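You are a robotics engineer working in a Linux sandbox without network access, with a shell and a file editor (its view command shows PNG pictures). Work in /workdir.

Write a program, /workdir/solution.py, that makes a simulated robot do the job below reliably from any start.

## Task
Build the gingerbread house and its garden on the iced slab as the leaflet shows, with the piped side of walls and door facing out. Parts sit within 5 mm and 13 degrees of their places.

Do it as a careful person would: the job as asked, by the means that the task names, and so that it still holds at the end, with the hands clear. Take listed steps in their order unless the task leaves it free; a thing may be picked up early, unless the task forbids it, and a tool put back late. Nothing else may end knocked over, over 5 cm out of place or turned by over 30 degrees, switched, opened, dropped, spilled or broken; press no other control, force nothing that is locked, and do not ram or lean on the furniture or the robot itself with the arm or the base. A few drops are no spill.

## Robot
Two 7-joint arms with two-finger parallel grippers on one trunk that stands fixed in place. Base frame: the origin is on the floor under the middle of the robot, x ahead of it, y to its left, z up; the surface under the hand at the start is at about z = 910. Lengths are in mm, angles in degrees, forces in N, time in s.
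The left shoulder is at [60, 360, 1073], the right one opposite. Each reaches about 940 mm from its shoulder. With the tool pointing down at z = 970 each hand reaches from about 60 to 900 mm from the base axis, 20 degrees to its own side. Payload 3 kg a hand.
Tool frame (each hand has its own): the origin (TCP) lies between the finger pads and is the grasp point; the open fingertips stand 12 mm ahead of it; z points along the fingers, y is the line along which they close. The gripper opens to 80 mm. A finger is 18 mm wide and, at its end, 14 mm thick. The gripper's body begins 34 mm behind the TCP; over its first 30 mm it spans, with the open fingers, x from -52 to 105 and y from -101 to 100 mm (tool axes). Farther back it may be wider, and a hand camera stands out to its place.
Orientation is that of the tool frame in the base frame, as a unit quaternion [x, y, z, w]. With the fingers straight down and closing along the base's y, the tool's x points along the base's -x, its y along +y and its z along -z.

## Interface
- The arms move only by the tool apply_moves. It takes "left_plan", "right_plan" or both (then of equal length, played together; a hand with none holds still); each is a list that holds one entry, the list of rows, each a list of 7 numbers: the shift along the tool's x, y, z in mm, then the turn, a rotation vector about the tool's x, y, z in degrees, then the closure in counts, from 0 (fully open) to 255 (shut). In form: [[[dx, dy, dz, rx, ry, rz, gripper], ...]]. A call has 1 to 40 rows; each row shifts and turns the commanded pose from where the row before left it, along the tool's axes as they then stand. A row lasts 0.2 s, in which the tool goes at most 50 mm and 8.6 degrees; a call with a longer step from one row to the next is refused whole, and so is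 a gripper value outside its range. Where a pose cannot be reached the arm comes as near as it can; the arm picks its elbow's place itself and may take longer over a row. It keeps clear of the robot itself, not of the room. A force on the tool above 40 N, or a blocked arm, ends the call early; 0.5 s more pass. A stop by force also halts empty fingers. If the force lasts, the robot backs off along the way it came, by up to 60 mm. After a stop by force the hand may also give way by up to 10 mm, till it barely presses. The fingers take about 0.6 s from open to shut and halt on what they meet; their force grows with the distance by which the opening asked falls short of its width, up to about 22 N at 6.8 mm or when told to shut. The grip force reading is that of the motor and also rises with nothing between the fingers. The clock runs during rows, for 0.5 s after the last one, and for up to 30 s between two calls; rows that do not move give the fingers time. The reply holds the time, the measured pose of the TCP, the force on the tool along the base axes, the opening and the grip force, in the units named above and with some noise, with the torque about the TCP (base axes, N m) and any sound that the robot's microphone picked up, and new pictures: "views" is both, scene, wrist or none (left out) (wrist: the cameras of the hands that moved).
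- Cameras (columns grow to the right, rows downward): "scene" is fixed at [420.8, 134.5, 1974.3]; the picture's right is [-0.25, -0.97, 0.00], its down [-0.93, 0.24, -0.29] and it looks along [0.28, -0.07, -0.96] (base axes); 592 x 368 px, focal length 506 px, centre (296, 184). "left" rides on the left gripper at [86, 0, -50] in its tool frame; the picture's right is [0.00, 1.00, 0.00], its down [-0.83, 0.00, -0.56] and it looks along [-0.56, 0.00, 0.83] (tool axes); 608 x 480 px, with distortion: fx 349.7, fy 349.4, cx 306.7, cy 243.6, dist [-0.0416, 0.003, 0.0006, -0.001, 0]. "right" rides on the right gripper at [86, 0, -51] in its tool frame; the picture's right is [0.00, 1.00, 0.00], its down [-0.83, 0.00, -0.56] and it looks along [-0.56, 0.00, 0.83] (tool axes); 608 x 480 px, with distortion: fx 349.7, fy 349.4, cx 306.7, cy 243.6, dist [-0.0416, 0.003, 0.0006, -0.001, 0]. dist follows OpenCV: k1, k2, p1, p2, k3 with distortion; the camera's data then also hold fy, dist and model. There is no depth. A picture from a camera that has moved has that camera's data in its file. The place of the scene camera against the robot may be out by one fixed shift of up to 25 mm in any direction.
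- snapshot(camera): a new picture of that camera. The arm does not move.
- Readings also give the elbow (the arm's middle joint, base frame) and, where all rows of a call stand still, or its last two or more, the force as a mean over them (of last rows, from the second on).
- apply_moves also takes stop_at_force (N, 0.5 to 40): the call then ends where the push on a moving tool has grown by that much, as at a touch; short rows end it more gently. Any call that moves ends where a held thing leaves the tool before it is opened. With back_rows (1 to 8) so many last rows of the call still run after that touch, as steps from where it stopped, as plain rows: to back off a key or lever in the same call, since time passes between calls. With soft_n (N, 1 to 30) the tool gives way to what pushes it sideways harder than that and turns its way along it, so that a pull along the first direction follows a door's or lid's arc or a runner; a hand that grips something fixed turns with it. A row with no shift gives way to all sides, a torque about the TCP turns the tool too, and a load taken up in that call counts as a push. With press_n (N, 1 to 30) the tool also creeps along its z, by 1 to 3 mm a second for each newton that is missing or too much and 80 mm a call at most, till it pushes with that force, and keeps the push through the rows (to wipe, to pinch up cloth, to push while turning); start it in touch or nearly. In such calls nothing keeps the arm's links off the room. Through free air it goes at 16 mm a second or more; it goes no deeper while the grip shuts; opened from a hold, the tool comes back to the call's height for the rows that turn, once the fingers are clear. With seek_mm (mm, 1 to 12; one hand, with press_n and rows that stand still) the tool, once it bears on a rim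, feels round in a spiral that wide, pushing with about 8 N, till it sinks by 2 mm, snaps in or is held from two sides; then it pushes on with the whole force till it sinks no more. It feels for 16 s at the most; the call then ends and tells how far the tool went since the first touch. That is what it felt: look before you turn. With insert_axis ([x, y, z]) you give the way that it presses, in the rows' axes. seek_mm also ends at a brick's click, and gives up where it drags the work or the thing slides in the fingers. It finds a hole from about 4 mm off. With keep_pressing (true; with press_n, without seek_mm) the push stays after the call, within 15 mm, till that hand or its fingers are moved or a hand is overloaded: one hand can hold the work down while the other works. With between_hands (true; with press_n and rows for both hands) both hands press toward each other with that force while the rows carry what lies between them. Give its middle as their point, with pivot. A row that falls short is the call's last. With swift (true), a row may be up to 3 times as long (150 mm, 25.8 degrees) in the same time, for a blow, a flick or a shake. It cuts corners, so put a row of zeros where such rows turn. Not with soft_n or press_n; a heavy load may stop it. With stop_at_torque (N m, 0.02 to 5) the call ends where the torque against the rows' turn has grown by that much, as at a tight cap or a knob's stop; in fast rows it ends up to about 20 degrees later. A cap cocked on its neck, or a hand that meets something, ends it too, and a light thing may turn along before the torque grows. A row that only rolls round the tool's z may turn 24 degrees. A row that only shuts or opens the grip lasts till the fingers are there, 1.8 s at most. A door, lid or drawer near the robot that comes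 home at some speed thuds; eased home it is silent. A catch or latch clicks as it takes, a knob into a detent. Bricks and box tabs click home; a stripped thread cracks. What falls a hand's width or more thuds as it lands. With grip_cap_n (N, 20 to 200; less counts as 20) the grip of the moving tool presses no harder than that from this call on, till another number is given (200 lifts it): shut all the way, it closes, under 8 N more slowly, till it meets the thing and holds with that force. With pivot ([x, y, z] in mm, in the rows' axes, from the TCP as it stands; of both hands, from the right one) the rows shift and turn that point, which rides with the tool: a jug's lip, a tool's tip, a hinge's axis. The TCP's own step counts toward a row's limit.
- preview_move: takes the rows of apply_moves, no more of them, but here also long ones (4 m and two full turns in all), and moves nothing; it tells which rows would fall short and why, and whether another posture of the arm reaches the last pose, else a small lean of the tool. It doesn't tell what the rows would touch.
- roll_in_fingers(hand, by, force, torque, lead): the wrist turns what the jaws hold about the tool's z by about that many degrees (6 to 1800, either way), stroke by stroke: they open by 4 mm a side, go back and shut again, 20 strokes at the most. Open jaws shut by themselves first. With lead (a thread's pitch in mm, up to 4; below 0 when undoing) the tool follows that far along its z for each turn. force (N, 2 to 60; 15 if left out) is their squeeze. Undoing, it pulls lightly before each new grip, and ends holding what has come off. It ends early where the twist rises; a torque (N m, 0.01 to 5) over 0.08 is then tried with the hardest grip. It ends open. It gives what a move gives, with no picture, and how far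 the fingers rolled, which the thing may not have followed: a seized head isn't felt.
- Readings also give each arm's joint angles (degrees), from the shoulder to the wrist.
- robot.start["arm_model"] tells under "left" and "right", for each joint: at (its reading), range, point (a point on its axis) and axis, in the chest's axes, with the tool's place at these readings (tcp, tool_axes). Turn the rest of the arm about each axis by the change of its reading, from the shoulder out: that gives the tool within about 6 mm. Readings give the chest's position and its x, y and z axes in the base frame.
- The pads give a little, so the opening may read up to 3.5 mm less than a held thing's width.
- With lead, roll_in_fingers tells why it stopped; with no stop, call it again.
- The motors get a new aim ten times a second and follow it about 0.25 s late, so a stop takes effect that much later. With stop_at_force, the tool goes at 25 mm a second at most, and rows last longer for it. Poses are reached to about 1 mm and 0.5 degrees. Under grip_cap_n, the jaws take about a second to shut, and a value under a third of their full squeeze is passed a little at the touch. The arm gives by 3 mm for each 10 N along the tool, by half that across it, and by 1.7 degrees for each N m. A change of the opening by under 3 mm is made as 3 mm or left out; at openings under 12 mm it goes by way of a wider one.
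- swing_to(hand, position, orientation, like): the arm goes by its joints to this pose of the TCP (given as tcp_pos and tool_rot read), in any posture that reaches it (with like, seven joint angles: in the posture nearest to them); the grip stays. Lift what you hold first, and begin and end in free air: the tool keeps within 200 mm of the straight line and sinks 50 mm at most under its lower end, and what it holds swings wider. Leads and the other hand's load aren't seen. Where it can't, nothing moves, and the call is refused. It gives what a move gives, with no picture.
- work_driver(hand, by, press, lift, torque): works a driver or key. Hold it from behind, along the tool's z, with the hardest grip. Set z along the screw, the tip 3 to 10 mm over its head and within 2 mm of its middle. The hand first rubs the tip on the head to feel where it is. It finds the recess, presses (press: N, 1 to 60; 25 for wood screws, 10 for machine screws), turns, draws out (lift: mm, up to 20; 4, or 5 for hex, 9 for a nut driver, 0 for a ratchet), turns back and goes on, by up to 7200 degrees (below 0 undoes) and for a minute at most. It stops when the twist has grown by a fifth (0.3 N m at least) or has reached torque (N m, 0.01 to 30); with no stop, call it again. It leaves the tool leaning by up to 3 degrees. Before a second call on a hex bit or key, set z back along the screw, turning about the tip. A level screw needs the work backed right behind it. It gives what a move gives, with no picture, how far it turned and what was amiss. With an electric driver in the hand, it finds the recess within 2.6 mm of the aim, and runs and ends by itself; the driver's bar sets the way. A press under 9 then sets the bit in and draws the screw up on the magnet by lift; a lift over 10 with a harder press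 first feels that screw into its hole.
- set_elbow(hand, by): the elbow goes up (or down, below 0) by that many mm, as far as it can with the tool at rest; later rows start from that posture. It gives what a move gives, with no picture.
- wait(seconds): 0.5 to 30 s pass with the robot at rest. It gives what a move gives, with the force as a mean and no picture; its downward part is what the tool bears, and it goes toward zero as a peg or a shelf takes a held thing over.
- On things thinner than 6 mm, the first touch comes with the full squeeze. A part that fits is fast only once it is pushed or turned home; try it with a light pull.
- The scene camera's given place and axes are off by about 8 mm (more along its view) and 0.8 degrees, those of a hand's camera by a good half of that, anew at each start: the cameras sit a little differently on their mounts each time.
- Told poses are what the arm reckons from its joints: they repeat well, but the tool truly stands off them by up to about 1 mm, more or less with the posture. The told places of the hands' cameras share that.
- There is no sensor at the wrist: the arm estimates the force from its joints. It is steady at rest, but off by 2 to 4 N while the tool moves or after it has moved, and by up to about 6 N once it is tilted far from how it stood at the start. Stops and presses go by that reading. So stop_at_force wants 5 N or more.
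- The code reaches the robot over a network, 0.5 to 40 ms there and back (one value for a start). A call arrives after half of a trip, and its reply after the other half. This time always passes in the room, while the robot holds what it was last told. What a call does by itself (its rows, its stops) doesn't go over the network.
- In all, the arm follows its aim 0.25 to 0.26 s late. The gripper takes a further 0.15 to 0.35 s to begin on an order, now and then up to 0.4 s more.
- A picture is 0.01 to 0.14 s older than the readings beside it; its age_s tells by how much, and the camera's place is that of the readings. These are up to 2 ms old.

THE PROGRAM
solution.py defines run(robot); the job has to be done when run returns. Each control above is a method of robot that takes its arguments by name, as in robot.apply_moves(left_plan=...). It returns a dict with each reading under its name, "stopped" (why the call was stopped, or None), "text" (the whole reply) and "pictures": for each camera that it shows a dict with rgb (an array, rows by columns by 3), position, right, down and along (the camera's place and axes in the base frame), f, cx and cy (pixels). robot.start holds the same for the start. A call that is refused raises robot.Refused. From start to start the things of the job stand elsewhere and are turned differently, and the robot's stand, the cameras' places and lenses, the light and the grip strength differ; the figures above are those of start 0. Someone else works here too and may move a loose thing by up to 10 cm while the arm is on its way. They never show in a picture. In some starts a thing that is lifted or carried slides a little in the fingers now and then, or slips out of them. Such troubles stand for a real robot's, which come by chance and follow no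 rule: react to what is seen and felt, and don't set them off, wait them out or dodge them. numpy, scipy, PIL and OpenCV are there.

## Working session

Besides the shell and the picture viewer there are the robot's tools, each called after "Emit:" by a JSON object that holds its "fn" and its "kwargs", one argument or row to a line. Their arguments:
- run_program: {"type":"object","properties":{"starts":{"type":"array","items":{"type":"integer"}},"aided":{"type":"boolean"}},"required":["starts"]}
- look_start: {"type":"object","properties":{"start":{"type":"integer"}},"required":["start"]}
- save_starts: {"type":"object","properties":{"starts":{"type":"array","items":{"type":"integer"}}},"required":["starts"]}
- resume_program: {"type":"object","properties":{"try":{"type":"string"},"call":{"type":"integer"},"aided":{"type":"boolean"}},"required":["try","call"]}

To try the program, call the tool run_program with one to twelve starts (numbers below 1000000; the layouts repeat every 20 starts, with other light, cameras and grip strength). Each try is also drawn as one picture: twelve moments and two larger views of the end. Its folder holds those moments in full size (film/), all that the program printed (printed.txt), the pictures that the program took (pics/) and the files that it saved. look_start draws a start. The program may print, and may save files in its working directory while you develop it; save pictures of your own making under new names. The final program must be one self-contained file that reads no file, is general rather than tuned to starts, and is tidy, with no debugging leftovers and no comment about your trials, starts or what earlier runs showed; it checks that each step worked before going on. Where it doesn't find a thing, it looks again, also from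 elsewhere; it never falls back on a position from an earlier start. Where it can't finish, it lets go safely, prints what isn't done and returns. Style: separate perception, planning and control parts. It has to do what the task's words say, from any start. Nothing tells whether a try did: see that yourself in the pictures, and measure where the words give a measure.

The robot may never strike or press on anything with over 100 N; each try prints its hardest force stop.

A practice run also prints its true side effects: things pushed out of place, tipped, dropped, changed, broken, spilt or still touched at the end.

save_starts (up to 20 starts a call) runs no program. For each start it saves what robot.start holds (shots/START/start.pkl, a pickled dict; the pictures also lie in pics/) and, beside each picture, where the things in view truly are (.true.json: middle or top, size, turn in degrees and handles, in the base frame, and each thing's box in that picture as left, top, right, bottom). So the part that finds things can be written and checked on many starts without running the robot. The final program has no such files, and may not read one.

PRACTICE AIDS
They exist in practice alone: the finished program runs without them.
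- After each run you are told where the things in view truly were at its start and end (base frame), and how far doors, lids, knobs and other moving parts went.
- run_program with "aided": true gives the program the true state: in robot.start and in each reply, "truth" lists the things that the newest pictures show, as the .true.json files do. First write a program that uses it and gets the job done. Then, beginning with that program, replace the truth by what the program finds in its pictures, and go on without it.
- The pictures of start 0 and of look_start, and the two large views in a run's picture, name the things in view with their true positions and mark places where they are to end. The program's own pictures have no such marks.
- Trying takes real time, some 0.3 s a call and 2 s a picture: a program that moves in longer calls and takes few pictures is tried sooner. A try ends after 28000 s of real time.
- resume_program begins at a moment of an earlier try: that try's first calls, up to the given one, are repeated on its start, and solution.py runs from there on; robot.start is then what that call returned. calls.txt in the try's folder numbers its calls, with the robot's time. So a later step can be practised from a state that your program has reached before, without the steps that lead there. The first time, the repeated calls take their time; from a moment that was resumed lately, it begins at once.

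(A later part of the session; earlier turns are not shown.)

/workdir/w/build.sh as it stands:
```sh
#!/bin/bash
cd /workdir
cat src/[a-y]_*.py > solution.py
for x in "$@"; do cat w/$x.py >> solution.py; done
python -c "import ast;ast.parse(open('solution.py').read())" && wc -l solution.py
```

```bash
cd /workdir && cat src/e_control.py src/f_finding.py
```

```text
# --------------------------------------------------------------------------------------------
# Control: the arms
# --------------------------------------------------------------------------------------------

HOVER = 20.0
GRIP_FORCE, FIRM = 20.0, 0.5
EASY_JOINTS = [0, -35, 0, 140, 0, 75, 0]


class Setback(Exception):
    """A step did not work; the message says what was seen or felt."""


def paced(path, speed):
    """The poses, one for each row, that follow a path at up to speed mm a row, gently at both ends."""
    marks = np.r_[0, np.cumsum([stride(a, b) for a, b in itertools.pairwise(path)])]
    poses, done = [], 0.0
    while done < marks[-1] - 0.01:
        done = min(done + min(speed, 7 + 0.7 * done, 4 + 0.4 * (marks[-1] - done)), marks[-1])
        k = np.searchsorted(marks, done)
        poses.append(blend(path[k - 1], path[k], (done - marks[k - 1]) / (marks[k] - marks[k - 1])))
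    return poses


class Arm:
    """One arm with its hand and camera."""

    def __init__(self, rig, side):
        self.rig, self.side, self.camera, self.closure = rig, side, Camera(), 0
        start = rig.robot.start
        self.shoulder = np.add(start["chest position"], start["arm_model"][side]["point"][0])
        self.rest = shift(390, np.sign(self.shoulder[1]) * 500, TABLE + 260) @ DOWN
        self.hand = Thing("hand", hand_shape(80))
        self.read(start)

    @property
    def pose(self):
        return self.hand.pose

    @property
    def posture(self):
        return Posture(self.shoulder, self.pose)

    def read(self, reply):
        self.gap, self.force = reply[f"{self.side}_finger_gap"], np.array(reply[f"{self.side}_wrist_force"])
        self.squeeze, self.joints = reply[f"{self.side}_finger_force"], np.array(reply[f"{self.side}_joint angles"])
        pose = shift(*reply[f"{self.side}_tcp_pos"])
        pose[:3, :3] = Rotation.from_quat(reply[f"{self.side}_tool_rot"]).as_matrix()
        self.hand.pose, self.hand.shape = pose, hand_shape(round(self.gap))

    def play(self, poses, **options):
        """Plays one row for each pose, counted from where the tool is. Returns why it stopped early, or None."""
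        stopped, last = None, self.pose
        while poses and not stopped:
            chunk, poses = poses[:40], poses[40:]
            rows = [[*map(float, untwist(inverse(a) @ b)), self.closure] for a, b in itertools.pairwise([last, *chunk])]
            reply, last = self.rig.call("apply_moves", **{f"{self.side}_plan": [rows]}, **options), chunk[-1]
            stopped = reply["stopped"] or ("out of reach" if "out of reach" in reply["text"] else None)
        return stopped

    def follow(self, path, speed):
        """Follows a path through free air to its end."""
        stopped = self.play(paced([self.pose, *path], speed) + [path[-1]])
        if not stopped and stride(self.pose, path[-1]) > 5:
            stopped = self.play(paced([self.pose, path[-1]], speed) + [path[-1]])
        if stopped or stride(self.pose, path[-1]) > 8:
            raise Setback(f"the {self.side} arm did not arrive ({stopped or 'it fell short'})")

    def feel_way(self, pose, speed=3.0, force=8.0):
        """Goes slowly straight to a pose, unless it meets something. Returns how far it stays short."""
        self.play(paced([self.pose, pose], speed) + [pose], stop_at_force=force)
        return np.linalg.norm((pose - self.pose)[:3, 3])

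    def settle(self, pose, point, tolerance=0.25):
        """Takes a pose so exactly that a point in the tool frame is within tolerance, sideways."""
        self.follow([pose], 6)
        for _ in range(4):
            error = apply(pose, point) - apply(self.pose, point)
            if np.linalg.norm(error[:2]) < tolerance:
                break
            self.follow([shift(*0.8 * error[:2]) @ self.pose], 6)

    def back_off(self):
        """Draws the fingers straight back from what lies between them."""
        self.follow([self.pose @ shift(z=-STANDOFF)], 10)

    def press(self, pose, force=17.0):
        """Goes down towards a pose till the fingertips touch, and then bears on what they touch."""
        self.feel_way(pose, 3, 6)
        for _ in range(8):
            if self.force[2] > force:
                return
            self.play([shift(z=-np.clip((force - self.force[2]) / 3, 1, 3)) @ self.pose] * 3)
        raise Setback("the fingertips find nothing to bear on")

    def set_opening(self, gap):
        """Takes the fingers to a width, or as far as what lies between them allows, and waits till they rest."""
        self.closure = round(255 * (1 - gap / 80))
        for _ in range(5):
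            before = self.gap
            if not self.play([self.pose], grip_cap_n=GRIP_FORCE) and (abs(self.gap - before) < 0.4 or self.gap > 79):
                return

    def holds(self, width, least=0.2):
        """Whether the fingers bear on something of about this width with at least a given force."""
        forces = []
        while len(forces) < 4 and sum(forces) < 4:
            self.play([self.pose])
            forces.append(self.squeeze)
        return np.mean(forces) > least and -4.5 < self.gap - width < 2.5


class Rig:
    """Both arms, kept out of each other's way."""

    def __init__(self, robot, world):
        self.robot, self.world = robot, world
        self.arms = self.left, self.right = Arm(self, "left"), Arm(self, "right")
        self.lowest = TABLE + 150

    def call(self, control, **arguments):
        """Uses one of the robot's controls and takes in the readings."""
        try:
            reply = getattr(self.robot, control)(**arguments)
        except self.robot.Refused as refusal:
            raise Setback(f"the robot refused: {refusal}") from refusal
        for arm in self.arms:
            arm.read(reply)
        return reply

    def other(self, arm):
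        return self.right if arm is self.left else self.left

    def idle_arms(self):
        return [arm for arm in self.arms if not self.world.load(arm.hand)]

    def nearer_arm(self, point):
        return min(self.idle_arms(), key=lambda arm: np.linalg.norm(point - arm.shoulder))

    def heights(self, margin):
        world = self.world
        things = [thing for thing in [*world.scene(), world.backdrop]
                  if thing.known and thing.carrier not in (self.left.hand, self.right.hand)]
        return HeightMap(things, margin, self.lowest)

    def path_to(self, arm, target):
        load = [apply(part.local, part.shape.cloud) for part in self.world.load(arm.hand)]
        points = np.vstack([hand_points(min(arm.gap, 80)), *load])
        return route(arm.shoulder, arm.pose, target, points, self.heights(14 if load else 22))

    def travel(self, arm, target):
        """Takes the hand, and what it holds, over everything to a pose; an idle arm in its way gives way."""
        if stride(arm.pose, target) < 1:
            return
        if target is not arm.rest and arm in self.idle_arms() and abs(arm.joints[2]) > 45:
            self.raise_elbow(arm)
        path = self.path_to(arm, target)
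        if target is not arm.rest:
            self.make_way(arm, path)
        arm.follow(path, 24 if self.world.load(arm.hand) else 40)

    def raise_elbow(self, arm):
        """Brings an arm whose elbow has wandered to the side back to its usual posture, at its place of rest."""
        with contextlib.suppress(Setback):
            self.withdraw(arm)
        self.call("swing_to", hand=arm.side, position=arm.rest[:3, 3].tolist(), like=EASY_JOINTS,
                  orientation=Rotation.from_matrix(arm.rest[:3, :3]).as_quat().tolist())

    def make_way(self, arm, poses):
        other = self.other(arm)
        if other in self.idle_arms() and Posture(arm.shoulder, poses).room_from(other.posture).min() < 25:
            self.withdraw(other)

    def withdraw(self, arm):
        self.travel(arm, arm.rest)

    def shot(self, arm, picture=None):
        """A new picture of an arm's camera, or a given one, with the hands as they stand."""
        picture = picture or self.robot.snapshot(camera=arm.side)["pictures"][arm.side]
        return Shot(picture, arm.camera, [Thing("hand", each.hand.shape, pose=each.pose) for each in self.arms])

    def viewpoints(self, arm, point, distances, avoided=None):
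        """Where an arm can look at a point from, clear of the given poses of the other arm."""
        other = self.other(arm)
        if avoided is None:
            avoided = other.rest if other in self.idle_arms() else other.pose
        views = Viewpoints(arm.shoulder, point, distances, self.heights(22), Posture(other.shoulder, avoided))
        if not len(views.poses):
            raise Setback(f"the {arm.side} camera cannot get a view")
        return views

    def look_from(self, arm, pose):
        self.travel(arm, pose)
        if arm.closure:
            arm.set_opening(80)
        return self.shot(arm)

    def look_at(self, arm, point, distance, azimuth, depression):
        """A picture of a point from about the given side, counted from the way that the arm points."""
        views = self.viewpoints(arm, point, (distance, 1.25 * distance))
        return self.look_from(arm, views.nearest(heading(point - arm.shoulder) + azimuth, depression))


# --------------------------------------------------------------------------------------------
# Perception with the arms: finding things and measuring where they are
# --------------------------------------------------------------------------------------------

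LIKELY, SURE = 0.6, 0.75


def yaws(limit, step, around=0.0):
    return [turn(z=around + angle) for angle in np.arange(-limit, limit + 0.1, step)]


def resting_height(shape, orientation):
    """How high the middle of a shape lies above the surface that it rests on."""
    return -apply(orientation, shape.corners - shape.middle)[:, 2].min()


def different_looking(turns, kind, tolerance):
    """Those of the orientations in which a sort of part does not look as in an earlier one."""
    kept = np.zeros((0, 4, 4))
    for orientation in turns:
        if (np.abs(orientation @ kind.symmetries - kept[:, None])[..., :3].max((2, 3)) > tolerance).all():
            kept = np.concatenate([kept, [orientation]])
    return kept


@functools.cache
def lying_turns(kind):
    """For each way that a part can lie, its orientations at all headings."""
    step = 7.5 if kind.shape.radius > 50 else 15 if kind.shape.radius > 20 else 30
    return [(rest, different_looking(spins(round(360 / step)) @ rest, kind, 0.05)) for rest in kind.rests]


def confusions(kind):
    """The moves after which a sort of part looks much the same: turned over, or one band farther along."""
    if kind in (STICKS, WAFERS):
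        return [shift(z=-11), shift(z=11)]
    flips = different_looking([turn(), turn(x=180), turn(y=180), turn(z=180)], kind, 0.05)[1:]
    return [about(kind.shape.middle, flip) for flip in flips]


def distinct(candidates):
    """Of scored poses, best first, those that do not lie where a better one does."""
    kept = []
    for score, pose in candidates:
        if all(np.linalg.norm((pose - other)[:2, 3]) > 70 for _, other in kept):
            kept.append((score, pose))
    return kept


def misfit(part, pose):
    """How far a part is from a pose, in mm and degrees, allowing for its symmetries."""
    errors = inverse(pose) @ part.pose @ part.kind.symmetries
    angles = np.degrees(Rotation.from_matrix(errors[:, :3, :3]).magnitude())
    error, middle = errors[angles.argmin()], part.shape.middle
    angle = angle_between(error[:3, 2], UP) if part.kind.round else angles.min()
    return np.linalg.norm(apply(error, middle) - middle), angle


def seated(part, slab):
    distance, angle = misfit(part, slab.pose @ part.seat)
    return distance < 3.5 and angle < 9


class Finder:
    """Keeps the world's poses up to date from the hand cameras."""

    TILES = box((480, 700, 920), range(-550, 551, 220), (0,))

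    def __init__(self, rig):
        self.rig, self.world = rig, rig.world

    def survey(self):
        """Calibrates both cameras on the slab and finds the trays and all loose parts."""
        rig, world = self.rig, self.world
        first = [rig.shot(arm, rig.robot.start["pictures"][arm.side]) for arm in rig.arms]
        self.find_slab(first)
        world.backdrop.pose = world.slab.pose
        shots = self.calibrate(rig.left, first[0]) + self.calibrate(rig.right, first[1])
        fit([Unknown(world.slab, [3, 3, 0, 0, 0, 1], world.slab.pose)], shots, [world.slab], (2.5, 2), calibrate=True)
        rack_shots = self.find_tray(world.rack, rig.left, apply(world.slab.pose, (-60, 330, 0)))
        self.tell_gables_apart(rack_shots)
        shots += first + rack_shots + self.find_tray(world.board, rig.right, apply(world.slab.pose, (-60, -300, 0)))
        for part in world.parts:
            found = [] if part.known else self.candidates(part, shots, self.TILES, 115)
            if found and found[0][0] > 0.7:
                part.pose = found[0][1]
        rig.lowest = TABLE + 50

    def find_slab(self, shots):
        """Finds the slab's pattern of slots in the given pictures, or else in new ones."""
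        slab, height = self.world.slab, TABLE + SLAB_HEIGHT / 2
        guess = slab.middle if slab.known else np.array([700.0, 0.0, height])
        others = [thing for thing in self.world.scene(slab) if thing.carrier is not slab]
        lookouts = itertools.product(((0, 0, 0), (0, 200, 0), (0, -200, 0), (-150, 0, 0)), self.rig.idle_arms())
        for step, arm in [(None, None), *lookouts]:
            if arm:
                shots = [self.rig.look_at(arm, guess + step, 380, 0, 65)]
            centre = np.r_[guess[:2], height]
            slab.pose = sweep(SLAB, "dark", Clues(shots, others), centre, yaws(40, 2), 240, cell=2.5)[0][1]
            if fit([Unknown(slab, [20, 20, 0, 0, 0, 5], slab.pose)], shots, self.world.scene(), (10, 6, 4, 3)) > 0.4:
                return
        raise Setback("the slab is not to be seen")

    def follow_slab(self, shots):
        """Updates the slab's pose from pictures that show it. Returns how far it has moved."""
        slab = self.world.slab
        before = slab.pose
        if fit([Unknown(slab, [3, 3, 0, 0, 0, 1.5], before)], shots, self.world.scene(), (6, 3, 2)) < 0.6:
            self.find_slab(shots)
        return stride(before, slab.pose)

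    def calibrate(self, arm, first):
        """Learns how a camera sits on its hand from views all round the slab, and its white from the icing."""
        slab = self.world.slab
        for _ in range(3):
            middle = apply(slab.pose, (-42, 0, 0))
            shots = [self.rig.look_at(arm, middle, 290, *side) for side in ((-90, 62), (0, 38), (0, 80), (90, 62))]
            unknown = Unknown(slab, [10, 10, 0, 0, 0, 3], slab.pose)
            fit([unknown], [first, *shots], [slab], (12, 8, 4, 2.5, 2), calibrate=True)
            if all(match.matched >= 0.6 * match.expected for match in unknown.matches):
                break
            first, arm.camera.mount.value = shots[-1], np.zeros(6)
            self.find_slab([first])
        else:
            raise Setback(f"the {arm.side} camera's pictures of the slab do not agree")
        icing = apply(slab.pose, box(range(-160, 80, 10), range(-125, 130, 10), (0,)))
        white = np.median(np.vstack([sample(shot.rgb, pixels[None, shot.shows(pixels)])[0]
                                     for shot in shots for pixels in [shot.project(icing)]]), 0)
        arm.camera.gains = np.float32(white.mean() / white)
        return shots

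    def find_tray(self, tray, arm, guess):
        """Finds the rack or the board with the parts that it holds. Returns the pictures."""
        world = self.world
        parts = world.load(tray) if tray.known else [p for p in world.parts if p.tray is tray and p.home is not None]
        places = [part.local if tray.known else part.home for part in parts]
        pieces = [(colour, apply(place, corners)) for part, place in zip(parts, places) for colour, corners in part.shape.pieces]
        laden = Thing(tray.name, Shape(tray.shape.pieces + pieces), ("wood", "brown", "green"))
        others = [thing for thing in world.scene(tray) if thing.carrier is not tray]
        centre, shots = np.r_[guess[:2], TABLE + resting_height(tray.shape, turn())], []
        for azimuth in (0, -50, 50, 0):
            shots.append(self.rig.look_at(arm, centre, 330, azimuth, 70))
            laden.pose = sweep(tray.shape, "wood", Clues(shots[-1:], others), centre, yaws(36, 3), 180, cell=3, rim=15)[0][1]
            centre = apply(laden.pose, tray.shape.middle)
            shots.append(self.rig.look_at(arm, centre, 300, azimuth + 40 * np.sign(arm.shoulder[1]), 55))
            if fit([Unknown(laden, [10, 10, 0, 0, 0, 4])], shots[-2:], others, (14, 8, 4, 3)) > 0.4:
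                tray.pose = laden.pose
                for part, place in zip(parts, places):
                    part.carrier, part.local = tray, place
                return shots
        raise Setback(f"the {tray.name} is not to be seen")

    def refind(self, tray, arm):
        """Updates the pose of the slab, the rack or the board."""
        if tray is self.world.slab:
            self.follow_slab([self.rig.look_at(arm, tray.middle, 300, 0, 65)])
        else:
            self.find_tray(tray, arm, tray.middle)

    def tell_gables_apart(self, shots):
        plain, starred = self.world.parts[:2]
        piping = [np.mean([sample(shot.cue("piping"), shot.project(apply(gable.pose, STAR))[None]) for shot in shots[-2:]])
                  for gable in (plain, starred)]
        if piping[0] > piping[1] + 0.15:
            plain.local, starred.local = starred.local, plain.local

    def candidates(self, part, shots, centres, radius):
        """Scored poses of a part, lying in any way near the centres, best first."""
        clues, found = Clues(shots, self.world.scene(part)), []
        for centre, (rest, turns) in itertools.product(centres, lying_turns(part.kind)):
            middle = np.r_[centre[:2], TABLE + resting_height(part.shape, rest) + 10]
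            found += sweep(part.shape, part.colours[0], clues, middle, turns, radius, (-10, -4, 2, 8))[:3]
        return sorted(found, key=lambda result: -result[0])

    def tumbled(self, part, shots, centre):
        """The likeliest poses of a part near a centre, where it may lean on something in any way."""
        clues, colour, found = Clues(shots, self.world.scene(part)), part.colours[0], []
        turns = different_looking(ANY_TURNS, part.kind, 0.15)
        for _, pose in sweep(part.shape, colour, clues, centre, turns, 45, range(-20, 41, 10), cell=2.5)[:15]:
            nearby = [turn(*step) @ pose for step in box(*[(-8, 0, 8)] * 3)]
            found.append(sweep(part.shape, colour, clues, apply(pose, part.shape.middle), nearby, 9, range(-8, 9, 4))[0])
        return [pose for _, pose in sorted(found, key=lambda result: -result[0])[:8]]

    def tried(self, part, shots, guess):
        part.pose = guess
        unknown = Unknown(part, [6, 6, 4, 4, 4, 8])
        fit([unknown], shots, self.world.scene(), (10, 6, 3, 2))
        return unknown

    def recognise(self, part, shots, guesses):
        """Fits guessed poses, and those that look much like the best. Returns the support of the one it takes."""
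        best = max((self.tried(part, shots, guess) for guess in guesses), key=lambda unknown: unknown.merit)
        for _ in range(3):
            rival = max((self.tried(part, shots, best.pose @ move) for move in confusions(part.kind)),
                        key=lambda unknown: unknown.merit)
            if rival.merit < best.merit + 5:
                break
            best = rival
        part.pose = best.pose
        return best.support

    def inspect(self, part):
        """Looks closely at the place where a part is thought to be. Returns the pictures, if it is there."""
        thought, point, arm = part.pose, part.middle, self.rig.nearer_arm(part.middle)
        shots = [self.rig.look_at(arm, point, 190, *side) for side in ((-40, 55), (40, 55))]
        support = self.recognise(part, shots, [thought]) if part.carrier else 0
        if support > SURE:
            return shots
        shots.append(self.rig.look_at(arm, point, 190, 0, 85))
        lying = self.candidates(part, shots, [point], 50)
        guesses = [thought @ turn(y=lean) for lean in (0, -11, 11)] + [pose for _, pose in lying[:7]]
        support = self.recognise(part, shots, guesses)
        if support <= SURE and lying[0][0] > 0.5:
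            guesses = self.tumbled(part, shots, apply(lying[0][1], part.shape.middle))
            support = self.recognise(part, shots, [part.pose, *guesses])
        if support > LIKELY:
            if np.linalg.norm(part.middle - point) > 15:
                part.put_on(None)
            return shots
        part.pose = thought
        return None

    def locate(self, part):
        """Finds out exactly where a part is, searching if need be. Returns the pictures that show it."""
        carrier = part.carrier
        shots = part.known and self.inspect(part)
        if not shots and carrier:
            self.refind(carrier, self.rig.nearer_arm(carrier.middle))
            shots = self.inspect(part)
        return shots or self.search(part)

    def search(self, part):
        """Looks over the table for a part, beginning where it was last."""
        start = (part if part.known else part.tray).middle
        spots = [np.r_[start[:2], TABLE + 15], *sorted(box((560, 800), (-420, -140, 140, 420), (TABLE + 15,)),
                                                     key=lambda spot: np.linalg.norm(spot - start))]
        for spot in spots:
            part.forget()
            arm = self.rig.nearer_arm(spot)
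            shots = [self.rig.look_at(arm, spot, 320, *side) for side in ((-45, 60), (0, 80), (45, 60))]
            for score, pose in distinct(self.candidates(part, shots, spot + box((-90, 90), (-90, 90), (0,)), 95))[:2]:
                part.pose = pose
                found = score > 0.5 and self.inspect(part)
                if found:
                    return found
        part.forget()
        raise Setback("it is nowhere to be seen")

    def confirm(self, part, shots, shot):
        """Refines a part's pose with one more picture, which must still show it there."""
        unknown = Unknown(part, [3, 3, 3, 3, 3, 5])
        fit([unknown], [*shots, shot], self.world.scene(), (5, 3, 2))
        latest = [match for match in unknown.matches if match.shot is shot]
        if sum(match.matched for match in latest) < 0.4 * sum(match.expected for match in latest):
            raise Setback("it is no longer where it was")

    def measure(self, part, grip, holder, watcher, doubt):
        """Measures a held part against the slab, with the holder's camera and the other one.

        The pads leave it free only to slide and turn between them, by about doubt mm and degrees;
        a larger slide is believed only if it explains much more. Returns whether the part was seen.
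        """
        shots, slab, scene = [self.rig.shot(watcher), self.rig.shot(holder)], self.world.slab, self.world.scene()
        before = twist(untwist(part.local @ grip.pose) * [1, 0, 1, 0, 1, 0]) @ inverse(grip.pose)
        slab_before, best = slab.pose, None
        for x, z, angle in [(0, 0, 0), *box((0, -8, 8), (0, 8), (0, -15, 15))]:
            part.local, slab.pose = twist([x, 0, z, 0, angle, 0]) @ before, slab_before
            if best:
                doubt = 3.0
                fit([Unknown(part, [8, 0, 8, 0, 15, 0], holder.pose)], shots[:1], scene, (12, 8, 4))
            held = Unknown(part, [doubt, 0.5, doubt, 0.6, 1.5 * doubt, 0.6], holder.pose)
            ground = Unknown(slab, [1, 1, 0, 0, 0, 0.3], slab.pose)
            support = fit([held, ground], shots, scene, (8, 4, 2.5, 2))
            if not best or (support > LIKELY and held.matched > best[0].matched + 10):
                best = held, ground
            if best[0].support > SURE or best[0].expected - best[0].matched < 15:
                break
        held, ground = best
        if ground.refuted:
            part.local, slab.pose = before, slab_before
            raise Setback("the slab is no longer where it was")
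        part.pose, slab.pose = held.pose, ground.pose
        return not held.refuted

    def in_place(self, part, shots):
        """Whether pictures agree with a part sitting in its place on the slab."""
        slab = self.world.slab
        unknown = Unknown(part, [2, 2, 2, 4, 4, 4])
        part.put_on(None)
        fit([unknown, Unknown(slab, [1, 1, 0, 0, 0, 0.3], slab.pose)], shots, self.world.scene(), (6, 4, 2.5, 2))
        part.put_on(slab)
        return not unknown.refuted and seated(part, slab)
```

```bash
cd /workdir && cat src/g_job.py; cat w/f.sh w/lg.sh; cat w/sub.py
```

```text
# --------------------------------------------------------------------------------------------
# Control: taking, carrying and setting in parts, and sliding the slab and the rack
# --------------------------------------------------------------------------------------------


def persist(what, attempts, step, *arguments):
    """Does a step, again after each setback. Returns whether it worked in the end."""
    for _ in range(attempts):
        try:
            step(*arguments)
            return True
        except Setback as setback:
            print(f"Setback ({what}): {setback}.")
    return False


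class Carry:
    """One part on its way as a plan's holds have it: in one hand, or passed on to the other."""

    def __init__(self, finder, part, plan):
        self.finder, self.rig, self.world, self.part = finder, finder.rig, finder.world, part
        self.source, *self.handover, self.target = plan
        self.arm, self.grip = self.source.arm, self.source.grip

    @property
    def in_hand(self):
        """The part's pose in the tool frame. A gumdrop's slight tilt is left out, as it drops onto its foot anyway."""
        planned, local = inverse(self.grip.pose), self.part.local
        slight = self.part.kind in GUMDROP_KINDS.values() and angle_between(planned[:3, 2], local[:3, 2]) < 12
        return placed_at(local[:3, 3], planned) if slight else local

    def measure(self, doubt=0.4):
        return self.finder.measure(self.part, self.grip, self.arm, self.rig.other(self.arm), doubt)

    def find_in_hand(self):
        if not self.measure(3.0):
            raise Setback("it is not seen in the fingers")

    def still_held(self):
        """Whether the part is still in the fingers; if it has slipped out, it is taken to lie below them."""
        part = self.part
        if part.carrier is self.arm.hand and not self.arm.holds(self.grip.width):
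            part.put_on(None)
            part.pose = shift(z=TABLE + 25 - part.middle[2]) @ part.pose
        return part.carrier is self.arm.hand

    def close_on(self, hold):
        """Comes in along the fingers to a hold and closes them on the part."""
        part, arm = self.part, hold.arm
        arm.set_opening(hold.gap)
        arm.follow([hold.tool @ shift(z=-35)], 12)
        if arm.feel_way(hold.tool, 5) > 3:
            arm.back_off()
            raise Setback("the fingers met something on their way to it")
        arm.set_opening(part.opening)
        if not arm.holds(hold.grip.width, FIRM):
            self.abandon(hold)
        self.arm, self.grip = arm, hold.grip
        part.carrier, part.local = arm.hand, inverse(hold.grip.pose)

    def abandon(self, hold):
        """Gives up a grip that does not hold. A soft part is gripped a little tighter from then on."""
        self.part.opening = max(self.part.kind.opening - 1, 0)
        self.let_go(hold)
        raise Setback("the fingers find no hold on it")

    def pick(self, shots):
        """Takes the part, which the pictures show, and lifts it clear."""
        part, arm, hold = self.part, self.arm, self.source
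        on_part = inverse(part.pose) @ hold.part
        self.rig.make_way(arm, hold.tool)
        self.finder.confirm(part, shots, self.rig.look_from(arm, hold.tool @ shift(z=-STANDOFF)))
        hold.part = part.pose @ on_part
        self.close_on(hold)
        arm.follow([shift(z=HOVER) @ hold.tool], 5)
        if not arm.holds(hold.grip.width, FIRM):
            arm.feel_way(hold.tool, 4)
            self.abandon(hold)
        if self.handover:
            self.pass_on(*self.handover)

    def pass_on(self, give, take):
        """Hands the part over to the other hand; both arms then draw apart."""
        rig, part = self.rig, self.part
        rig.withdraw(take.arm)
        rig.travel(give.arm, give.tool)
        rig.travel(take.arm, take.tool @ shift(z=-2 * STANDOFF))
        take.arm.set_opening(take.gap)
        self.find_in_hand()
        take.arm.follow([part.pose @ take.grip.pose @ shift(z=-STANDOFF)], 12)
        self.measure()
        take.part = part.pose
        self.close_on(take)
        self.let_go(give)
        give.arm.back_off()
        rig.withdraw(give.arm)
        rig.travel(take.arm, placed_at((450, np.sign(take.arm.shoulder[1]) * 200, TABLE + 100), DOWN))

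    def let_go(self, hold):
        """Opens the fingers, at first only so far that the part can come to rest between them, and draws them back."""
        for gap in (min(hold.grip.width + 5, hold.gap), hold.gap):
            hold.arm.set_opening(gap)
        if self.part.carrier is hold.arm.hand:
            self.part.put_on(None)
        hold.arm.back_off()

    def set_down(self, hold):
        """Lowers the part to a pose, or till it meets something, and lets go."""
        tool = hold.part @ inverse(self.in_hand)
        self.rig.travel(self.arm, shift(z=HOVER) @ tool)
        self.arm.feel_way(tool, 4)
        self.let_go(hold)

    def put_back(self):
        """Sets the part down where it came from, or on a free spot if it has changed hands."""
        if self.still_held():
            spots = (parking_for(self.world, self.part, rest) for rest in self.part.kind.rests[::-1])
            holds = filter(None, (spot.best_hold(self.arm, self.grip, 100) for spot in spots))
            self.set_down(self.source if self.arm is self.source.arm else next(holds, self.target))


class Insertion(Carry):
    """A carry to a part's seat, guided by the holder's camera and the other hand's."""

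    def __init__(self, finder, part, plan):
        super().__init__(finder, part, plan)
        self.watcher = self.rig.other(self.target.arm)
        self.goal = inverse(self.world.slab.pose) @ self.target.part

    def tool_for(self, offset):
        """The tool's pose that holds the part at an offset from its goal on the slab."""
        return self.world.slab.pose @ shift(*offset) @ self.goal @ inverse(self.in_hand)

    def post_watcher(self, hover):
        """Takes the other arm to where its camera best sees the part go in, and checks the slab from there."""
        rig, part = self.rig, self.part
        for _ in range(3):
            tools = [self.tool_for(stage) for stage in part.stages]
            sights = [(Thing(part.name, part.shape, part.colours, tool @ part.local),
                       [*self.world.scene(part), Thing("hand", self.arm.hand.shape, pose=tool)],
                       (tool @ CAMERA_IN_TOOL)[:3, 3]) for tool in tools]
            path = np.concatenate([rig.path_to(self.arm, self.tool_for(hover))[::-3], tools])
            views = rig.viewpoints(self.watcher, sights[-1][0].middle, (230, 280, 340), path)
            if self.finder.follow_slab([rig.look_from(self.watcher, views.best_for(sights, self.watcher.pose))]) < 10:
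                return
        raise Setback("the slab does not stay in one place")

    def line_up(self, offset):
        """Brings the part exactly to an offset from its goal, as both cameras see it."""
        around = Surroundings(self.world, self.part, self.part.pose[None])
        for tolerance in (2.5, 5, 8, 12):
            if around.room(self.tool_for((0, 0, 0)), self.target.gap) < -1:
                raise Setback("it has slid so far in the fingers that the hand has no room")
            tool = self.tool_for(offset)
            self.arm.settle(tool, self.part.local[:3, 3])
            self.measure()
            if stride(tool, self.tool_for(offset)) < tolerance:
                self.arm.settle(self.tool_for(offset), self.part.local[:3, 3])
                return
        raise Setback("it does not hold still in the fingers")

    def lower(self):
        """Takes the part over its seat and down into it, till it bears lightly on it."""
        part, arm = self.part, self.arm
        if not self.still_held():
            return
        hover = part.stages[0] + HOVER * UP
        self.post_watcher(hover)
        self.rig.travel(arm, self.tool_for(hover))
        self.find_in_hand()
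        for stage, onward in itertools.pairwise([*part.stages, -UP]):
            self.line_up(stage)
            if arm.feel_way(self.tool_for(onward)) > 4:
                break
        self.measure()
        distance, angle = misfit(part, self.world.slab.pose @ self.goal)
        if distance > 3 or np.radians(angle) * part.shape.radius > 6:
            arm.follow([shift(z=HOVER) @ arm.pose], 5)
            raise Setback(f"it stopped {distance:.0f} mm and {angle:.0f} degrees from its place")

    def set_in(self):
        part = self.part
        lowered = persist(f"lowering the {part.name}", 2, self.lower)
        if not self.still_held():
            raise Setback("it slipped out of the fingers")
        if not lowered:
            raise Setback("it does not go in as it is held")
        self.let_go(self.target)
        part.pose = self.world.slab.pose @ part.seat
        if not self.finder.in_place(part, [self.rig.shot(self.watcher), self.rig.look_from(self.arm, self.arm.pose)]):
            raise Setback("it is not seen in its place after it was let go")


class Slider:
    """Slides the slab or the rack over the table with the left hand, and keeps count of how far."""

    def __init__(self, finder, tray):
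        self.finder, self.rig, self.world, self.tray = finder, finder.rig, finder.world, tray
        self.arm, self.moved = self.rig.left, np.zeros(3)

    def relocate(self, move):
        """Finds the tray again after it was meant to slide by a move."""
        tray, before = self.tray, self.tray.middle
        tray.pose = shift(*move) @ tray.pose
        self.finder.refind(tray, self.arm)
        self.moved += tray.middle - before

    def draw_near(self, farthest, reach, handle):
        """Draws the tray, under two fingertips on a handle point, till its farthest point is within reach."""
        tray, arm = self.tray, self.arm
        for _ in range(3):
            others = [thing for thing in self.world.scene(tray) if thing.carrier is not tray]
            move = plan_draw(tray, arm.shoulder, farthest, reach, others)
            if np.linalg.norm(move) < 15:
                return
            tool = tray.pose @ shift(*handle) @ DOWN @ shift(z=-FINGERTIP)
            self.rig.make_way(arm, shift(*move) @ tool)
            self.rig.look_from(arm, shift(z=HOVER) @ tool)
            arm.press(shift(z=-4) @ tool)
            arm.play(paced([arm.pose, shift(*move + 6 * unit(move)) @ arm.pose], 6))
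            arm.play(paced([arm.pose, shift(z=HOVER + 10) @ arm.pose], 10))
            self.relocate(move)

    def push_back(self):
        """Pushes the slab by its front edge to near where it stood."""
        slab, arm = self.tray, self.arm
        for _ in range(3):
            if np.linalg.norm(self.moved) < 35:
                return
            move = 20 * unit(self.moved) - self.moved
            tool = slab.pose @ shift(-166.5, 0, -12) @ turn(y=160) @ shift(9, 0, -FINGERTIP)
            ahead = slab.pose[:3, 0]
            self.rig.look_from(arm, shift(*-15 * ahead) @ tool)
            arm.play(paced([arm.pose, tool, shift(*move) @ tool], 4), stop_at_force=25)
            arm.play(paced([arm.pose, shift(*-20 * ahead) @ arm.pose], 6))
            self.relocate(move)
        raise Setback("it does not slide")


# --------------------------------------------------------------------------------------------
# The job
# --------------------------------------------------------------------------------------------


class Builder:
    """Carries out the leaflet's steps in their order, and tries again where one does not work."""

    def __init__(self, robot):
        self.world = world = World()
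        self.rig = Rig(robot, world)
        self.finder = Finder(self.rig)
        self.slab, self.rack = Slider(self.finder, world.slab), Slider(self.finder, world.rack)
        self.mishap = False

    def steps(self):
        parts = self.world.parts
        return [("look round", self.finder.survey),
                *[(f"ready the {part.name}", self.ready, part) for part in parts if part.home is None],
                ("draw the slab near", self.slab.draw_near, (42, 0, 0), 765, (-128, 0, 0)),
                ("draw the rack near", self.rack.draw_near, (0, 0, 0), 780, (-215, -135, 8)),
                *[(f"set in the {part.name}", self.add, part) for part in parts],
                ("check all parts", self.review, parts),
                ("push the slab back", self.slab.push_back)]

    def build(self):
        steps = self.steps()
        while steps and persist(steps[0][0], 6, *steps[0][1:]):
            steps.pop(0)
        for arm in self.rig.arms:
            persist(f"take the {arm.side} hand away", 3, self.rig.withdraw, arm)
        print("Not done: " + "; ".join(step[0] for step in steps) + "." if steps else "The house and its garden stand.")

    @contextlib.contextmanager
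    def holding(self, carry, shots):
        """Picks a part up, and puts it back if it is still in the hand afterwards."""
        try:
            carry.pick(shots)
            yield
        finally:
            persist(f"put the {carry.part.name} back", 3, carry.put_back)

    def plan(self, part, target):
        """The holds that take a part to a target: with one hand if that is possible, else with both."""
        source, spot = source_of(self.world, part), apply(self.world.slab.pose, (-200, 0, 100))
        return (plan_transfer(self.rig.arms, source, target)
                or plan_handover(self.rig.arms, source, target, spot, self.rig.heights(22)))

    def rearrange(self, part, shots, on_table=True):
        """Makes a part easier to take: sets it down on a free spot, or else drags it into the open."""
        rests = [rest for rest in part.kind.rests if resting_height(part.shape, rest) < 15]
        plan = next(filter(None, (self.plan(part, parking_for(self.world, part, rest, on_table)) for rest in rests)), None)
        if plan:
            carry = Carry(self.finder, part, plan)
            with self.holding(carry, shots):
                carry.set_down(carry.target)
        else:
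            self.drag(part, shots)

    def drag(self, part, shots):
        """Drags a part under the shut fingertips, which bear only very lightly on a soft one."""
        plan = plan_drag(self.rig.arms, self.world, part)
        if not plan:
            raise Setback("no hand can take it as it lies")
        arm, tool, move = plan
        self.rig.make_way(arm, shift(*move) @ tool)
        self.finder.confirm(part, shots, self.rig.look_from(arm, shift(z=STANDOFF) @ tool))
        arm.set_opening(0)
        arm.follow([shift(z=10) @ tool], 10)
        arm.feel_way(shift(z=-1.2 if part.opening else -3) @ tool)
        part.put_on(None)
        part.pose = shift(*move) @ part.pose
        arm.play(paced([arm.pose, shift(*move) @ arm.pose], 6), stop_at_force=15)
        arm.follow([shift(z=30) @ arm.pose], 10)

    def ready(self, part):
        """Sees to it that a loose part is out of the slab's way and, if it is a gumdrop, on its foot."""
        for _ in range(3):
            shots = self.finder.locate(part)
            corners = apply(inverse(self.world.slab.pose) @ part.pose, part.shape.corners)[:, :2]
            in_the_way = ((corners > (-330, -170)) & (corners < (120, 170))).all(1).any()
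            if not in_the_way and (part.kind is WAFERS or part.pose[2, 2] > 0.9):
                return
            self.rearrange(part, shots, on_table=False)
        raise Setback("it does not come to rest as wanted")

    def add(self, part):
        """Sets in the next part. After a mishap with it, those that stood already are checked first."""
        earlier = self.world.parts[:self.world.parts.index(part)]
        if self.mishap and earlier:
            self.finder.locate(part)
            self.review(earlier)
        self.mishap = True
        self.install(part)
        self.mishap = False

    def install(self, part):
        """Brings a part to its seat from wherever it is, in several goes if it lies awkwardly."""
        slab = self.world.slab
        for _ in range(3):
            shots = self.finder.locate(part)
            if seated(part, slab):
                part.put_on(slab)
                return
            plan = self.plan(part, seat_of(self.world, part))
            if plan:
                insertion = Insertion(self.finder, part, plan)
                with self.holding(insertion, shots):
                    insertion.set_in()
                return
            self.rearrange(part, shots)
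        raise Setback("no hand can take it to its place")

    def review(self, parts):
        """Looks at the work from all round, and sets in again those of some parts that are out of place."""
        slab = self.world.slab
        shots = [self.rig.look_at(arm, slab.middle + 20 * UP, 280, *side)
                 for arm in self.rig.arms for side in ((-50, 50), (0, 45), (50, 50))]
        self.finder.follow_slab(shots)
        for part in [part for part in parts if not (part.known and self.finder.in_place(part, shots))]:
            self.install(part)


def run(robot):
    Builder(robot).build()
#!/bin/bash
# f.sh run lines [grep -v]
sed -n "$2p" /workdir/runs/$1/log.txt | sed 's/ size .*//; s/  */ /g; s/-0\. /0 /g; s/ 0\. / 0 /g; s/\[ /[/g; s/ \]/]/g; s/belief-truth/bt/' | grep -Ev "${3:-XXX}" | cut -c1-${W:-190}
#!/bin/bash
# lg.sh run from to [grep -v pattern]
sed -n "/=====.*$2/,/=====.*$3/p" /workdir/runs/$1/log.txt | sed 's/ size .*//; s/  */ /g; s/-0\. /0 /g; s/ 0\. / 0 /g' | grep -Ev "${4:-XXXX}" | cut -c1-${W:-180}
def sub(f,a,b):
    f='/workdir/src/'+f;s=open(f).read(); assert s.count(a)==1,(f,a,s.count(a)); open(f,'w').write(s.replace(a,b))
def between(f,a,b,new):
    f='/workdir/src/'+f;s=open(f).read(); assert s.count(a)==1,(f,a,s.count(a)); i=s.index(a);j=s.index(b,i+1) if b else len(s); open(f,'w').write(s[:i]+new+s[j:])
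```

```bash
cd /workdir && cp -r src src_ctx6 && w/build.sh dbg
```

```text
2262 solution.py
```

Emit:
{"fn": "run_program", "kwargs": {
  "starts": [107,111],
  "aided": true
}}

```text
start 107: the program ran to its end; ended at 1692 s after 1010 calls; force stops 0; side effects: none; picture: runs/017_start107/film.png
truly, at the start (base frame, mm): iced cake slab middle [685.0, 40.0, 919.0], turned -91.0 degrees; plain gable wall middle [806.0, 437.0, 968.0], turned -86.0 degrees; star gable wall middle [761.0, 434.0, 968.0], turned -86.0 degrees; gingerbread side wall middle [716.0, 431.0, 950.0], turned -86.0 degrees; gingerbread roof panel middle [775.0, -180.0, 944.0], turned -90.0 degrees; gingerbread fence middle [626.0, 425.0, 941.0], turned -86.0 degrees; peppermint stick middle [667.0, -175.0, 953.0], turned -90.0 degrees; gingerbread side wall middle [671.0, 428.0, 950.0], turned -86.0 degrees; gingerbread roof panel middle [775.0, -265.0, 944.0], turned -90.0 degrees; gingerbread fence middle [581.0, 421.0, 941.0], turned -86.0 degrees; peppermint stick middle [667.0, -225.0, 953.0], turned -90.0 degrees; wafer roll middle [693.0, -427.0, 916.0], turned 109.0 degrees; chocolate door middle [665.0, 292.0, 947.0], turned -86.0 degrees; gingerbread chimney middle [667.0, -355.0, 977.0], turned -90.0 degrees; green tree biscuit middle [815.0, 302.0, 956.0], turned -86.0 degrees; white tree biscuit middle [740.0, 297.0, 961.0], turned -86.0 degrees
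truly, at the end (base frame, mm): iced cake slab middle [673.0, 44.0, 919.0], turned -91.0 degrees; plain gable wall middle [761.0, 42.0, 966.0], turned -91.0 degrees; star gable wall middle [676.0, 43.0, 966.0], turned -91.0 degrees; gingerbread side wall middle [719.0, 89.0, 948.0], turned 179.0 degrees; gingerbread roof panel middle [719.0, 82.0, 1003.0], turned -91.0 degrees; gingerbread fence middle [571.0, 120.0, 939.0], turned -91.0 degrees; peppermint stick middle [570.0, 73.0, 951.0], turned 66.0 degrees; gingerbread side wall middle [718.0, -3.0, 948.0], turned -1.0 degrees; gingerbread roof panel middle [717.0, 3.0, 1003.0], turned -91.0 degrees; gingerbread fence middle [568.0, -27.0, 939.0], turned 89.0 degrees; peppermint stick middle [569.0, 21.0, 951.0], turned 25.0 degrees; wafer roll middle [718.0, 43.0, 1014.0], turned 89.0 degrees; chocolate door middle [665.0, 44.0, 945.0], turned -91.0 degrees; gingerbread chimney middle [726.0, -43.0, 975.0], turned -91.0 degrees; green tree biscuit middle [640.0, 139.0, 954.0], turned -91.0 degrees; white tree biscuit middle [640.0, 138.0, 959.0], turned -2.0 degrees
3 prints; ['The house and its garden stand.']

start 111: the program ran to its end; ended at 1078 s after 594 calls; force stops 0; side effects: none; picture: runs/017_start111/film.png
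truly, at the start (base frame, mm): iced cake slab middle [672.0, 137.0, 919.0], turned -90.0 degrees; plain gable wall middle [799.0, 525.0, 968.0], turned -91.0 degrees; star gable wall middle [754.0, 526.0, 968.0], turned -91.0 degrees; gingerbread side wall middle [709.0, 528.0, 950.0], turned -91.0 degrees; gingerbread roof panel middle [764.0, -89.0, 944.0], turned -93.0 degrees; gingerbread fence middle [619.0, 530.0, 941.0], turned -91.0 degrees; peppermint stick middle [656.0, -78.0, 953.0], turned -93.0 degrees; gingerbread side wall middle [664.0, 529.0, 950.0], turned -91.0 degrees; gingerbread roof panel middle [760.0, -174.0, 944.0], turned -93.0 degrees; gingerbread fence middle [574.0, 531.0, 941.0], turned -91.0 degrees; peppermint stick middle [654.0, -128.0, 953.0], turned -93.0 degrees; wafer roll middle [698.0, 19.0, 934.0], turned 93.0 degrees; chocolate door middle [645.0, 394.0, 947.0], turned -91.0 degrees; gingerbread chimney middle [647.0, -258.0, 977.0], turned -93.0 degrees; green tree biscuit middle [795.0, 390.0, 956.0], turned -91.0 degrees; white tree biscuit middle [720.0, 392.0, 961.0], turned -91.0 degrees
truly, at the end (base frame, mm): iced cake slab middle [672.0, 137.0, 919.0], turned -90.0 degrees; plain gable wall middle [759.0, 137.0, 966.0], turned -90.0 degrees; star gable wall middle [675.0, 138.0, 966.0], turned -90.0 degrees; gingerbread side wall middle [717.0, 183.0, 948.0], turned 180.0 degrees; gingerbread roof panel middle [765.0, -90.0, 944.0], turned -92.0 degrees; gingerbread fence middle [619.0, 530.0, 941.0], turned -92.0 degrees; peppermint stick middle [656.0, -78.0, 953.0], turned -93.0 degrees; gingerbread roof panel middle [716.0, 98.0, 1003.0], turned 90.0 degrees; gingerbread fence middle [574.0, 531.0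, 941.0], turned -92.0 degrees; peppermint stick middle [654.0, -128.0, 953.0], turned -93.0 degrees; wafer roll middle [562.0, -230.0, 928.0], turned 90.0 degrees; chocolate door middle [663.0, 137.0, 945.0], turned -90.0 degrees; gingerbread chimney middle [726.0, 51.0, 975.0], turned 90.0 degrees; green tree biscuit middle [795.0, 390.0, 956.0], turned -92.0 degrees; white tree biscuit middle [720.0, 392.0, 961.0], turned -92.0 degrees; red gumdrop middle [515.0, -251.0, 920.0], turned 82.0 degrees
10 prints; FAILED ['Setback (lowering the left roof panel): the right camera cannot get a view.']
```

```bash
cd /workdir; grep -E "PRINT|IN PLACE|END|=====" runs/017_start107/log.txt | sed 's/ size .*//; s/  */ /g' | cut -c1-200; echo; grep -E "PRINT|IN PLACE|END|=====" runs/017_start111/log.txt | sed 's/ size .*//; s/  */ /g' | cut -c1-200
```

```text
[0 1s] ===== look round
[25 46s] ===== ready the wafer roll
[31 49s] ===== ready the red gumdrop
[59 66s] PRINT Setback (ready the red gumdrop): the right arm did not arrive (out of reach).
[59 66s] ===== ready the red gumdrop
[71 68s] ===== ready the green gumdrop
[77 70s] ===== ready the yellow gumdrop
[83 71s] ===== draw the slab near
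[96 74s] ===== draw the rack near
[96 74s] ===== set in the plain gable
[139 79s] IN PLACE plain gable True [0.49 0.32] [ 0.36 -0.25 -0.22] belief-truth [ 0.69 -0.28 0.28]
[139 79s] ===== set in the star gable
[181 84s] IN PLACE star gable True [0.51 0.29] [-0.47 -0.12 -0.15] belief-truth [-0.04 0. 0.35]
[181 84s] ===== set in the left side wall
[235 89s] IN PLACE left side wall True [0.27 1.14] [-0.12 0.1 -0.21] belief-truth [ 0.27 0.1 -0.21]
[235 89s] ===== set in the right side wall
[285 94s] IN PLACE right side wall True [0.97 0.49] [ 0.91 -0.19 -0.26] belief-truth [ 0.24 -0.16 -0.26]
[285 94s] ===== set in the chimney
[335 98s] IN PLACE chimney True [0.41 0.29] [ 0.19 -0.34 0.14] belief-truth [ 0.88 -0.17 0.64]
[335 98s] ===== set in the door
[387 131s] PRINT Setback (lowering the door): it stopped 4 mm and 0 degrees from its place.
[432 149s] IN PLACE door True [0.25 0.42] [0.09 0.18 0.16] belief-truth [0.07 0.3 0.16]
[432 149s] ===== set in the right roof panel
[481 197s] IN PLACE right roof panel True [0.98 0.85] [-0.5 -0.84 0.03] belief-truth [ 0.06 -0.24 0.14]
[481 197s] ===== set in the left roof panel
[526 248s] IN PLACE left roof panel True [0.27 1.27] [-0.22 0.05 0.14] belief-truth [0.1 0.79 0.25]
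[526 248s] ===== set in the wafer roll
[582 266s] IN PLACE wafer roll True [1.07 0.11] [ 0.55 -0.79 -0.47] belief-truth [ 1.02 -0.68 0.33]
[582 266s] ===== set in the green tree
[621 271s] IN PLACE green tree True [0.51 0.24] [-0.28 -0.12 -0.42] belief-truth [ 0.24 -0.35 0.08]
[621 271s] ===== set in the white tree
[676 277s] IN PLACE white tree True [0.94 1.3 ] [-0.33 -0.09 -0.87] belief-truth [ 0.03 0.77 -0.87]
[676 277s] ===== set in the red gumdrop
[720 282s] IN PLACE red gumdrop True [1.28 1.36] [-0.91 0.86 0.27] 
[720 282s] ===== set in the green gumdrop
[769 288s] IN PLACE green gumdrop True [0.41 1.96] [ 0.27 -0.2 0.23] 
[769 288s] ===== set in the yellow gumdrop
[810 293s] IN PLACE yellow gumdrop True [0.32 1.68] [-0.14 -0.21 0.2 ] 
[810 293s] ===== set in the right fence
[852 299s] IN PLACE right fence True [0.57 0.34] [0.05 0.49 0.3 ] belief-truth [ 0.01 -0.18 0.3 ]
[852 299s] ===== set in the left fence
[911 370s] IN PLACE left fence True [0.38 0.32] [ 0.05 -0.33 0.18] belief-truth [-0.08 0.07 0.18]
[911 370s] ===== set in the left stick
[953 374s] IN PLACE left stick True [0.21 0.17] [-0.17 -0.12 -0.02] belief-truth [-0.25 -0.49 -0.02]
[953 374s] ===== set in the right stick
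[994 378s] IN PLACE right stick True [0.19 0.18] [ 0.12 -0.03 -0.14] belief-truth [-0.12 -0.96 -0.14]
[994 378s] ===== check all parts
[1008 382s] IN PLACE plain gable True [0.84 0.11] [ 0.5 -0.65 -0.2 ] belief-truth [-0.24 -0.34 0.3 ]
[1008 383s] IN PLACE star gable True [0.67 0.23] [-0.39 -0.49 -0.24] belief-truth [-0.08 0.57 0.26]
[1008 384s] IN PLACE left side wall True [1.56 0.78] [-1.13 0.91 0.57] belief-truth [-0.86 1.08 0.57]
[1008 386s] IN PLACE right side wall True [1.12 0.71] [ 0.5 -0.79 0.62] belief-truth [-0.19 -0.6 0.62]
[1008 387s] IN PLACE chimney True [0.82 0.27] [-0.4 0.09 0.71] belief-truth [0.07 0.08 1.21]
[1008 388s] IN PLACE door True [0.43 0.37] [ 0.4 0.13 -0.09] belief-truth [ 0.21 0.41 -0.09]
[1008 390s] IN PLACE right roof panel True [1.37 0.79] [-0.21 -1.24 0.55] belief-truth [ 0.24 -0.47 0.66]
[1008 393s] IN PLACE left roof panel True [0.59 0.68] [-0.15 0.21 0.53] belief-truth [0.01 0.85 0.64]
[1008 394s] IN PLACE wafer roll True [0.63 0.09] [-0.12 -0.62 0.07] belief-truth [ 0.12 -0.42 0.87]
[1008 396s] IN PLACE green tree True [0.59 0.1 ] [-0.2 -0.09 -0.55] belief-truth [ 0.05 -0.25 -0.05]
[1008 397s] IN PLACE white tree True [1.16 0.66] [-0.9 -0.48 -0.57] belief-truth [-0.63 0.37 -0.57]
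[1008 399s] IN PLACE red gumdrop True [1.4 2.53] [-0.9 0.87 0.61] 
[1008 400s] IN PLACE green gumdrop True [0.9 5.98] [ 0.08 -0.49 0.74] 
[1008 401s] IN PLACE yellow gumdrop True [0.54 1.51] [-0.29 -0.23 0.4 ] 
[1008 402s] IN PLACE right fence True [0.55 0.78] [-0.2 0.46 0.23] belief-truth [-0.33 -0.27 0.23]
[1008 404s] IN PLACE left fence True [0.64 1.67] [-0.35 -0.32 0.43] belief-truth [-0.49 -0.04 0.43]
[1008 405s] IN PLACE left stick True [0.47 0.09] [-0.32 0.27 -0.22] belief-truth [-0.4 -0.46 -0.22]
[1008 406s] IN PLACE right stick True [0.31 0.17] [ 0.11 0.19 -0.22] belief-truth [-0.04 -0.52 -0.22]
[1008 406s] ===== push the slab back
[1010 406s] PRINT The house and its garden stand.
[1010 406s] END 1691.8

[0 1s] ===== look round
[25 48s] ===== ready the wafer roll
[60 55s] ===== ready the red gumdrop
[116 88s] PRINT Setback (ready the red gumdrop): no hand can take it as it lies.
[116 88s] ===== ready the red gumdrop
[122 93s] PRINT Setback (ready the red gumdrop): no hand can take it as it lies.
[122 93s] ===== ready the red gumdrop
[128 98s] PRINT Setback (ready the red gumdrop): no hand can take it as it lies.
[128 98s] ===== ready the red gumdrop
[134 103s] PRINT Setback (ready the red gumdrop): no hand can take it as it lies.
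[134 103s] PRINT FAILED ready the red gumdrop
[134 103s] ===== ready the green gumdrop
[140 104s] ===== ready the yellow gumdrop
[172 108s] ===== draw the slab near
[172 110s] ===== draw the rack near
[172 110s] ===== set in the plain gable
[216 115s] IN PLACE plain gable True [0.51 0.1 ] [ 0.35 0.17 -0.33] belief-truth [-0.06 0.28 0.17]
[216 115s] ===== set in the star gable
[261 120s] IN PLACE star gable True [0.35 0.35] [ 0.31 -0.15 0.01] belief-truth [0.03 0. 0.51]
[261 120s] ===== set in the left side wall
[314 124s] IN PLACE left side wall True [0.17 0.22] [ 0.03 0.04 -0.16] belief-truth [ 0.04 0.13 -0.16]
[314 124s] ===== set in the right side wall
[365 129s] IN PLACE right side wall True [1.14 0.92] [ 1.09 -0.3 -0.17] belief-truth [-0.2 -0.04 -0.17]
[365 129s] ===== set in the chimney
[407 134s] IN PLACE chimney True [0.6 0.28] [-0.08 -0.33 0.5 ] belief-truth [ 0.75 -0.55 1. ]
[407 134s] ===== set in the door
[465 153s] IN PLACE door True [0.11 0.5 ] [ 0.09 -0.05 -0. ] belief-truth [ 0.15 -0.01 -0. ]
[465 153s] ===== set in the right roof panel
[518 211s] IN PLACE right roof panel True [0.93 0.98] [-0.92 -0.01 0.12] belief-truth [-0.41 -0.8 0.23]
[518 211s] ===== set in the left roof panel
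[535 214s] PRINT Setback (lowering the left roof panel): the right camera cannot get a view.
[536 214s] PRINT Setback (lowering the left roof panel): the right camera cannot get a view.
[544 214s] PRINT Setback (set in the left roof panel): it does not go in as it is held.
[544 214s] ===== set in the left roof panel
[566 223s] IN PLACE plain gable True [0.64 0.27] [ 0.49 0.29 -0.29] belief-truth [0.32 0.33 0.21]
[566 225s] IN PLACE star gable True [0.93 0.31] [ 0.48 0.78 -0.19] belief-truth [ 0.33 -0.07 0.31]
[566 226s] IN PLACE left side wall True [0.41 0.23] [-0.29 0.17 -0.24] belief-truth [-0.36 0.27 -0.24]
[566 227s] IN PLACE right side wall True [0.88 0.64] [ 0.69 -0.51 0.21] belief-truth [-0.55 -0.41 0.21]
[566 229s] IN PLACE chimney True [0.89 0.55] [-0.26 -0.35 0.77] belief-truth [ 0.44 -0.26 1.27]
[566 230s] IN PLACE door True [0.84 1.02] [ 0.48 -0.66 0.19] belief-truth [ 0.82 -0.46 0.19]
[566 232s] IN PLACE right roof panel True [1.05 0.65] [-0.95 -0.17 0.42] belief-truth [-0.2 -0.56 0.52]
[585 240s] PRINT Setback (lowering the left roof panel): the right camera cannot get a view.
[586 240s] PRINT Setback (lowering the left roof panel): the right camera cannot get a view.
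[594 240s] END 1078.3
```

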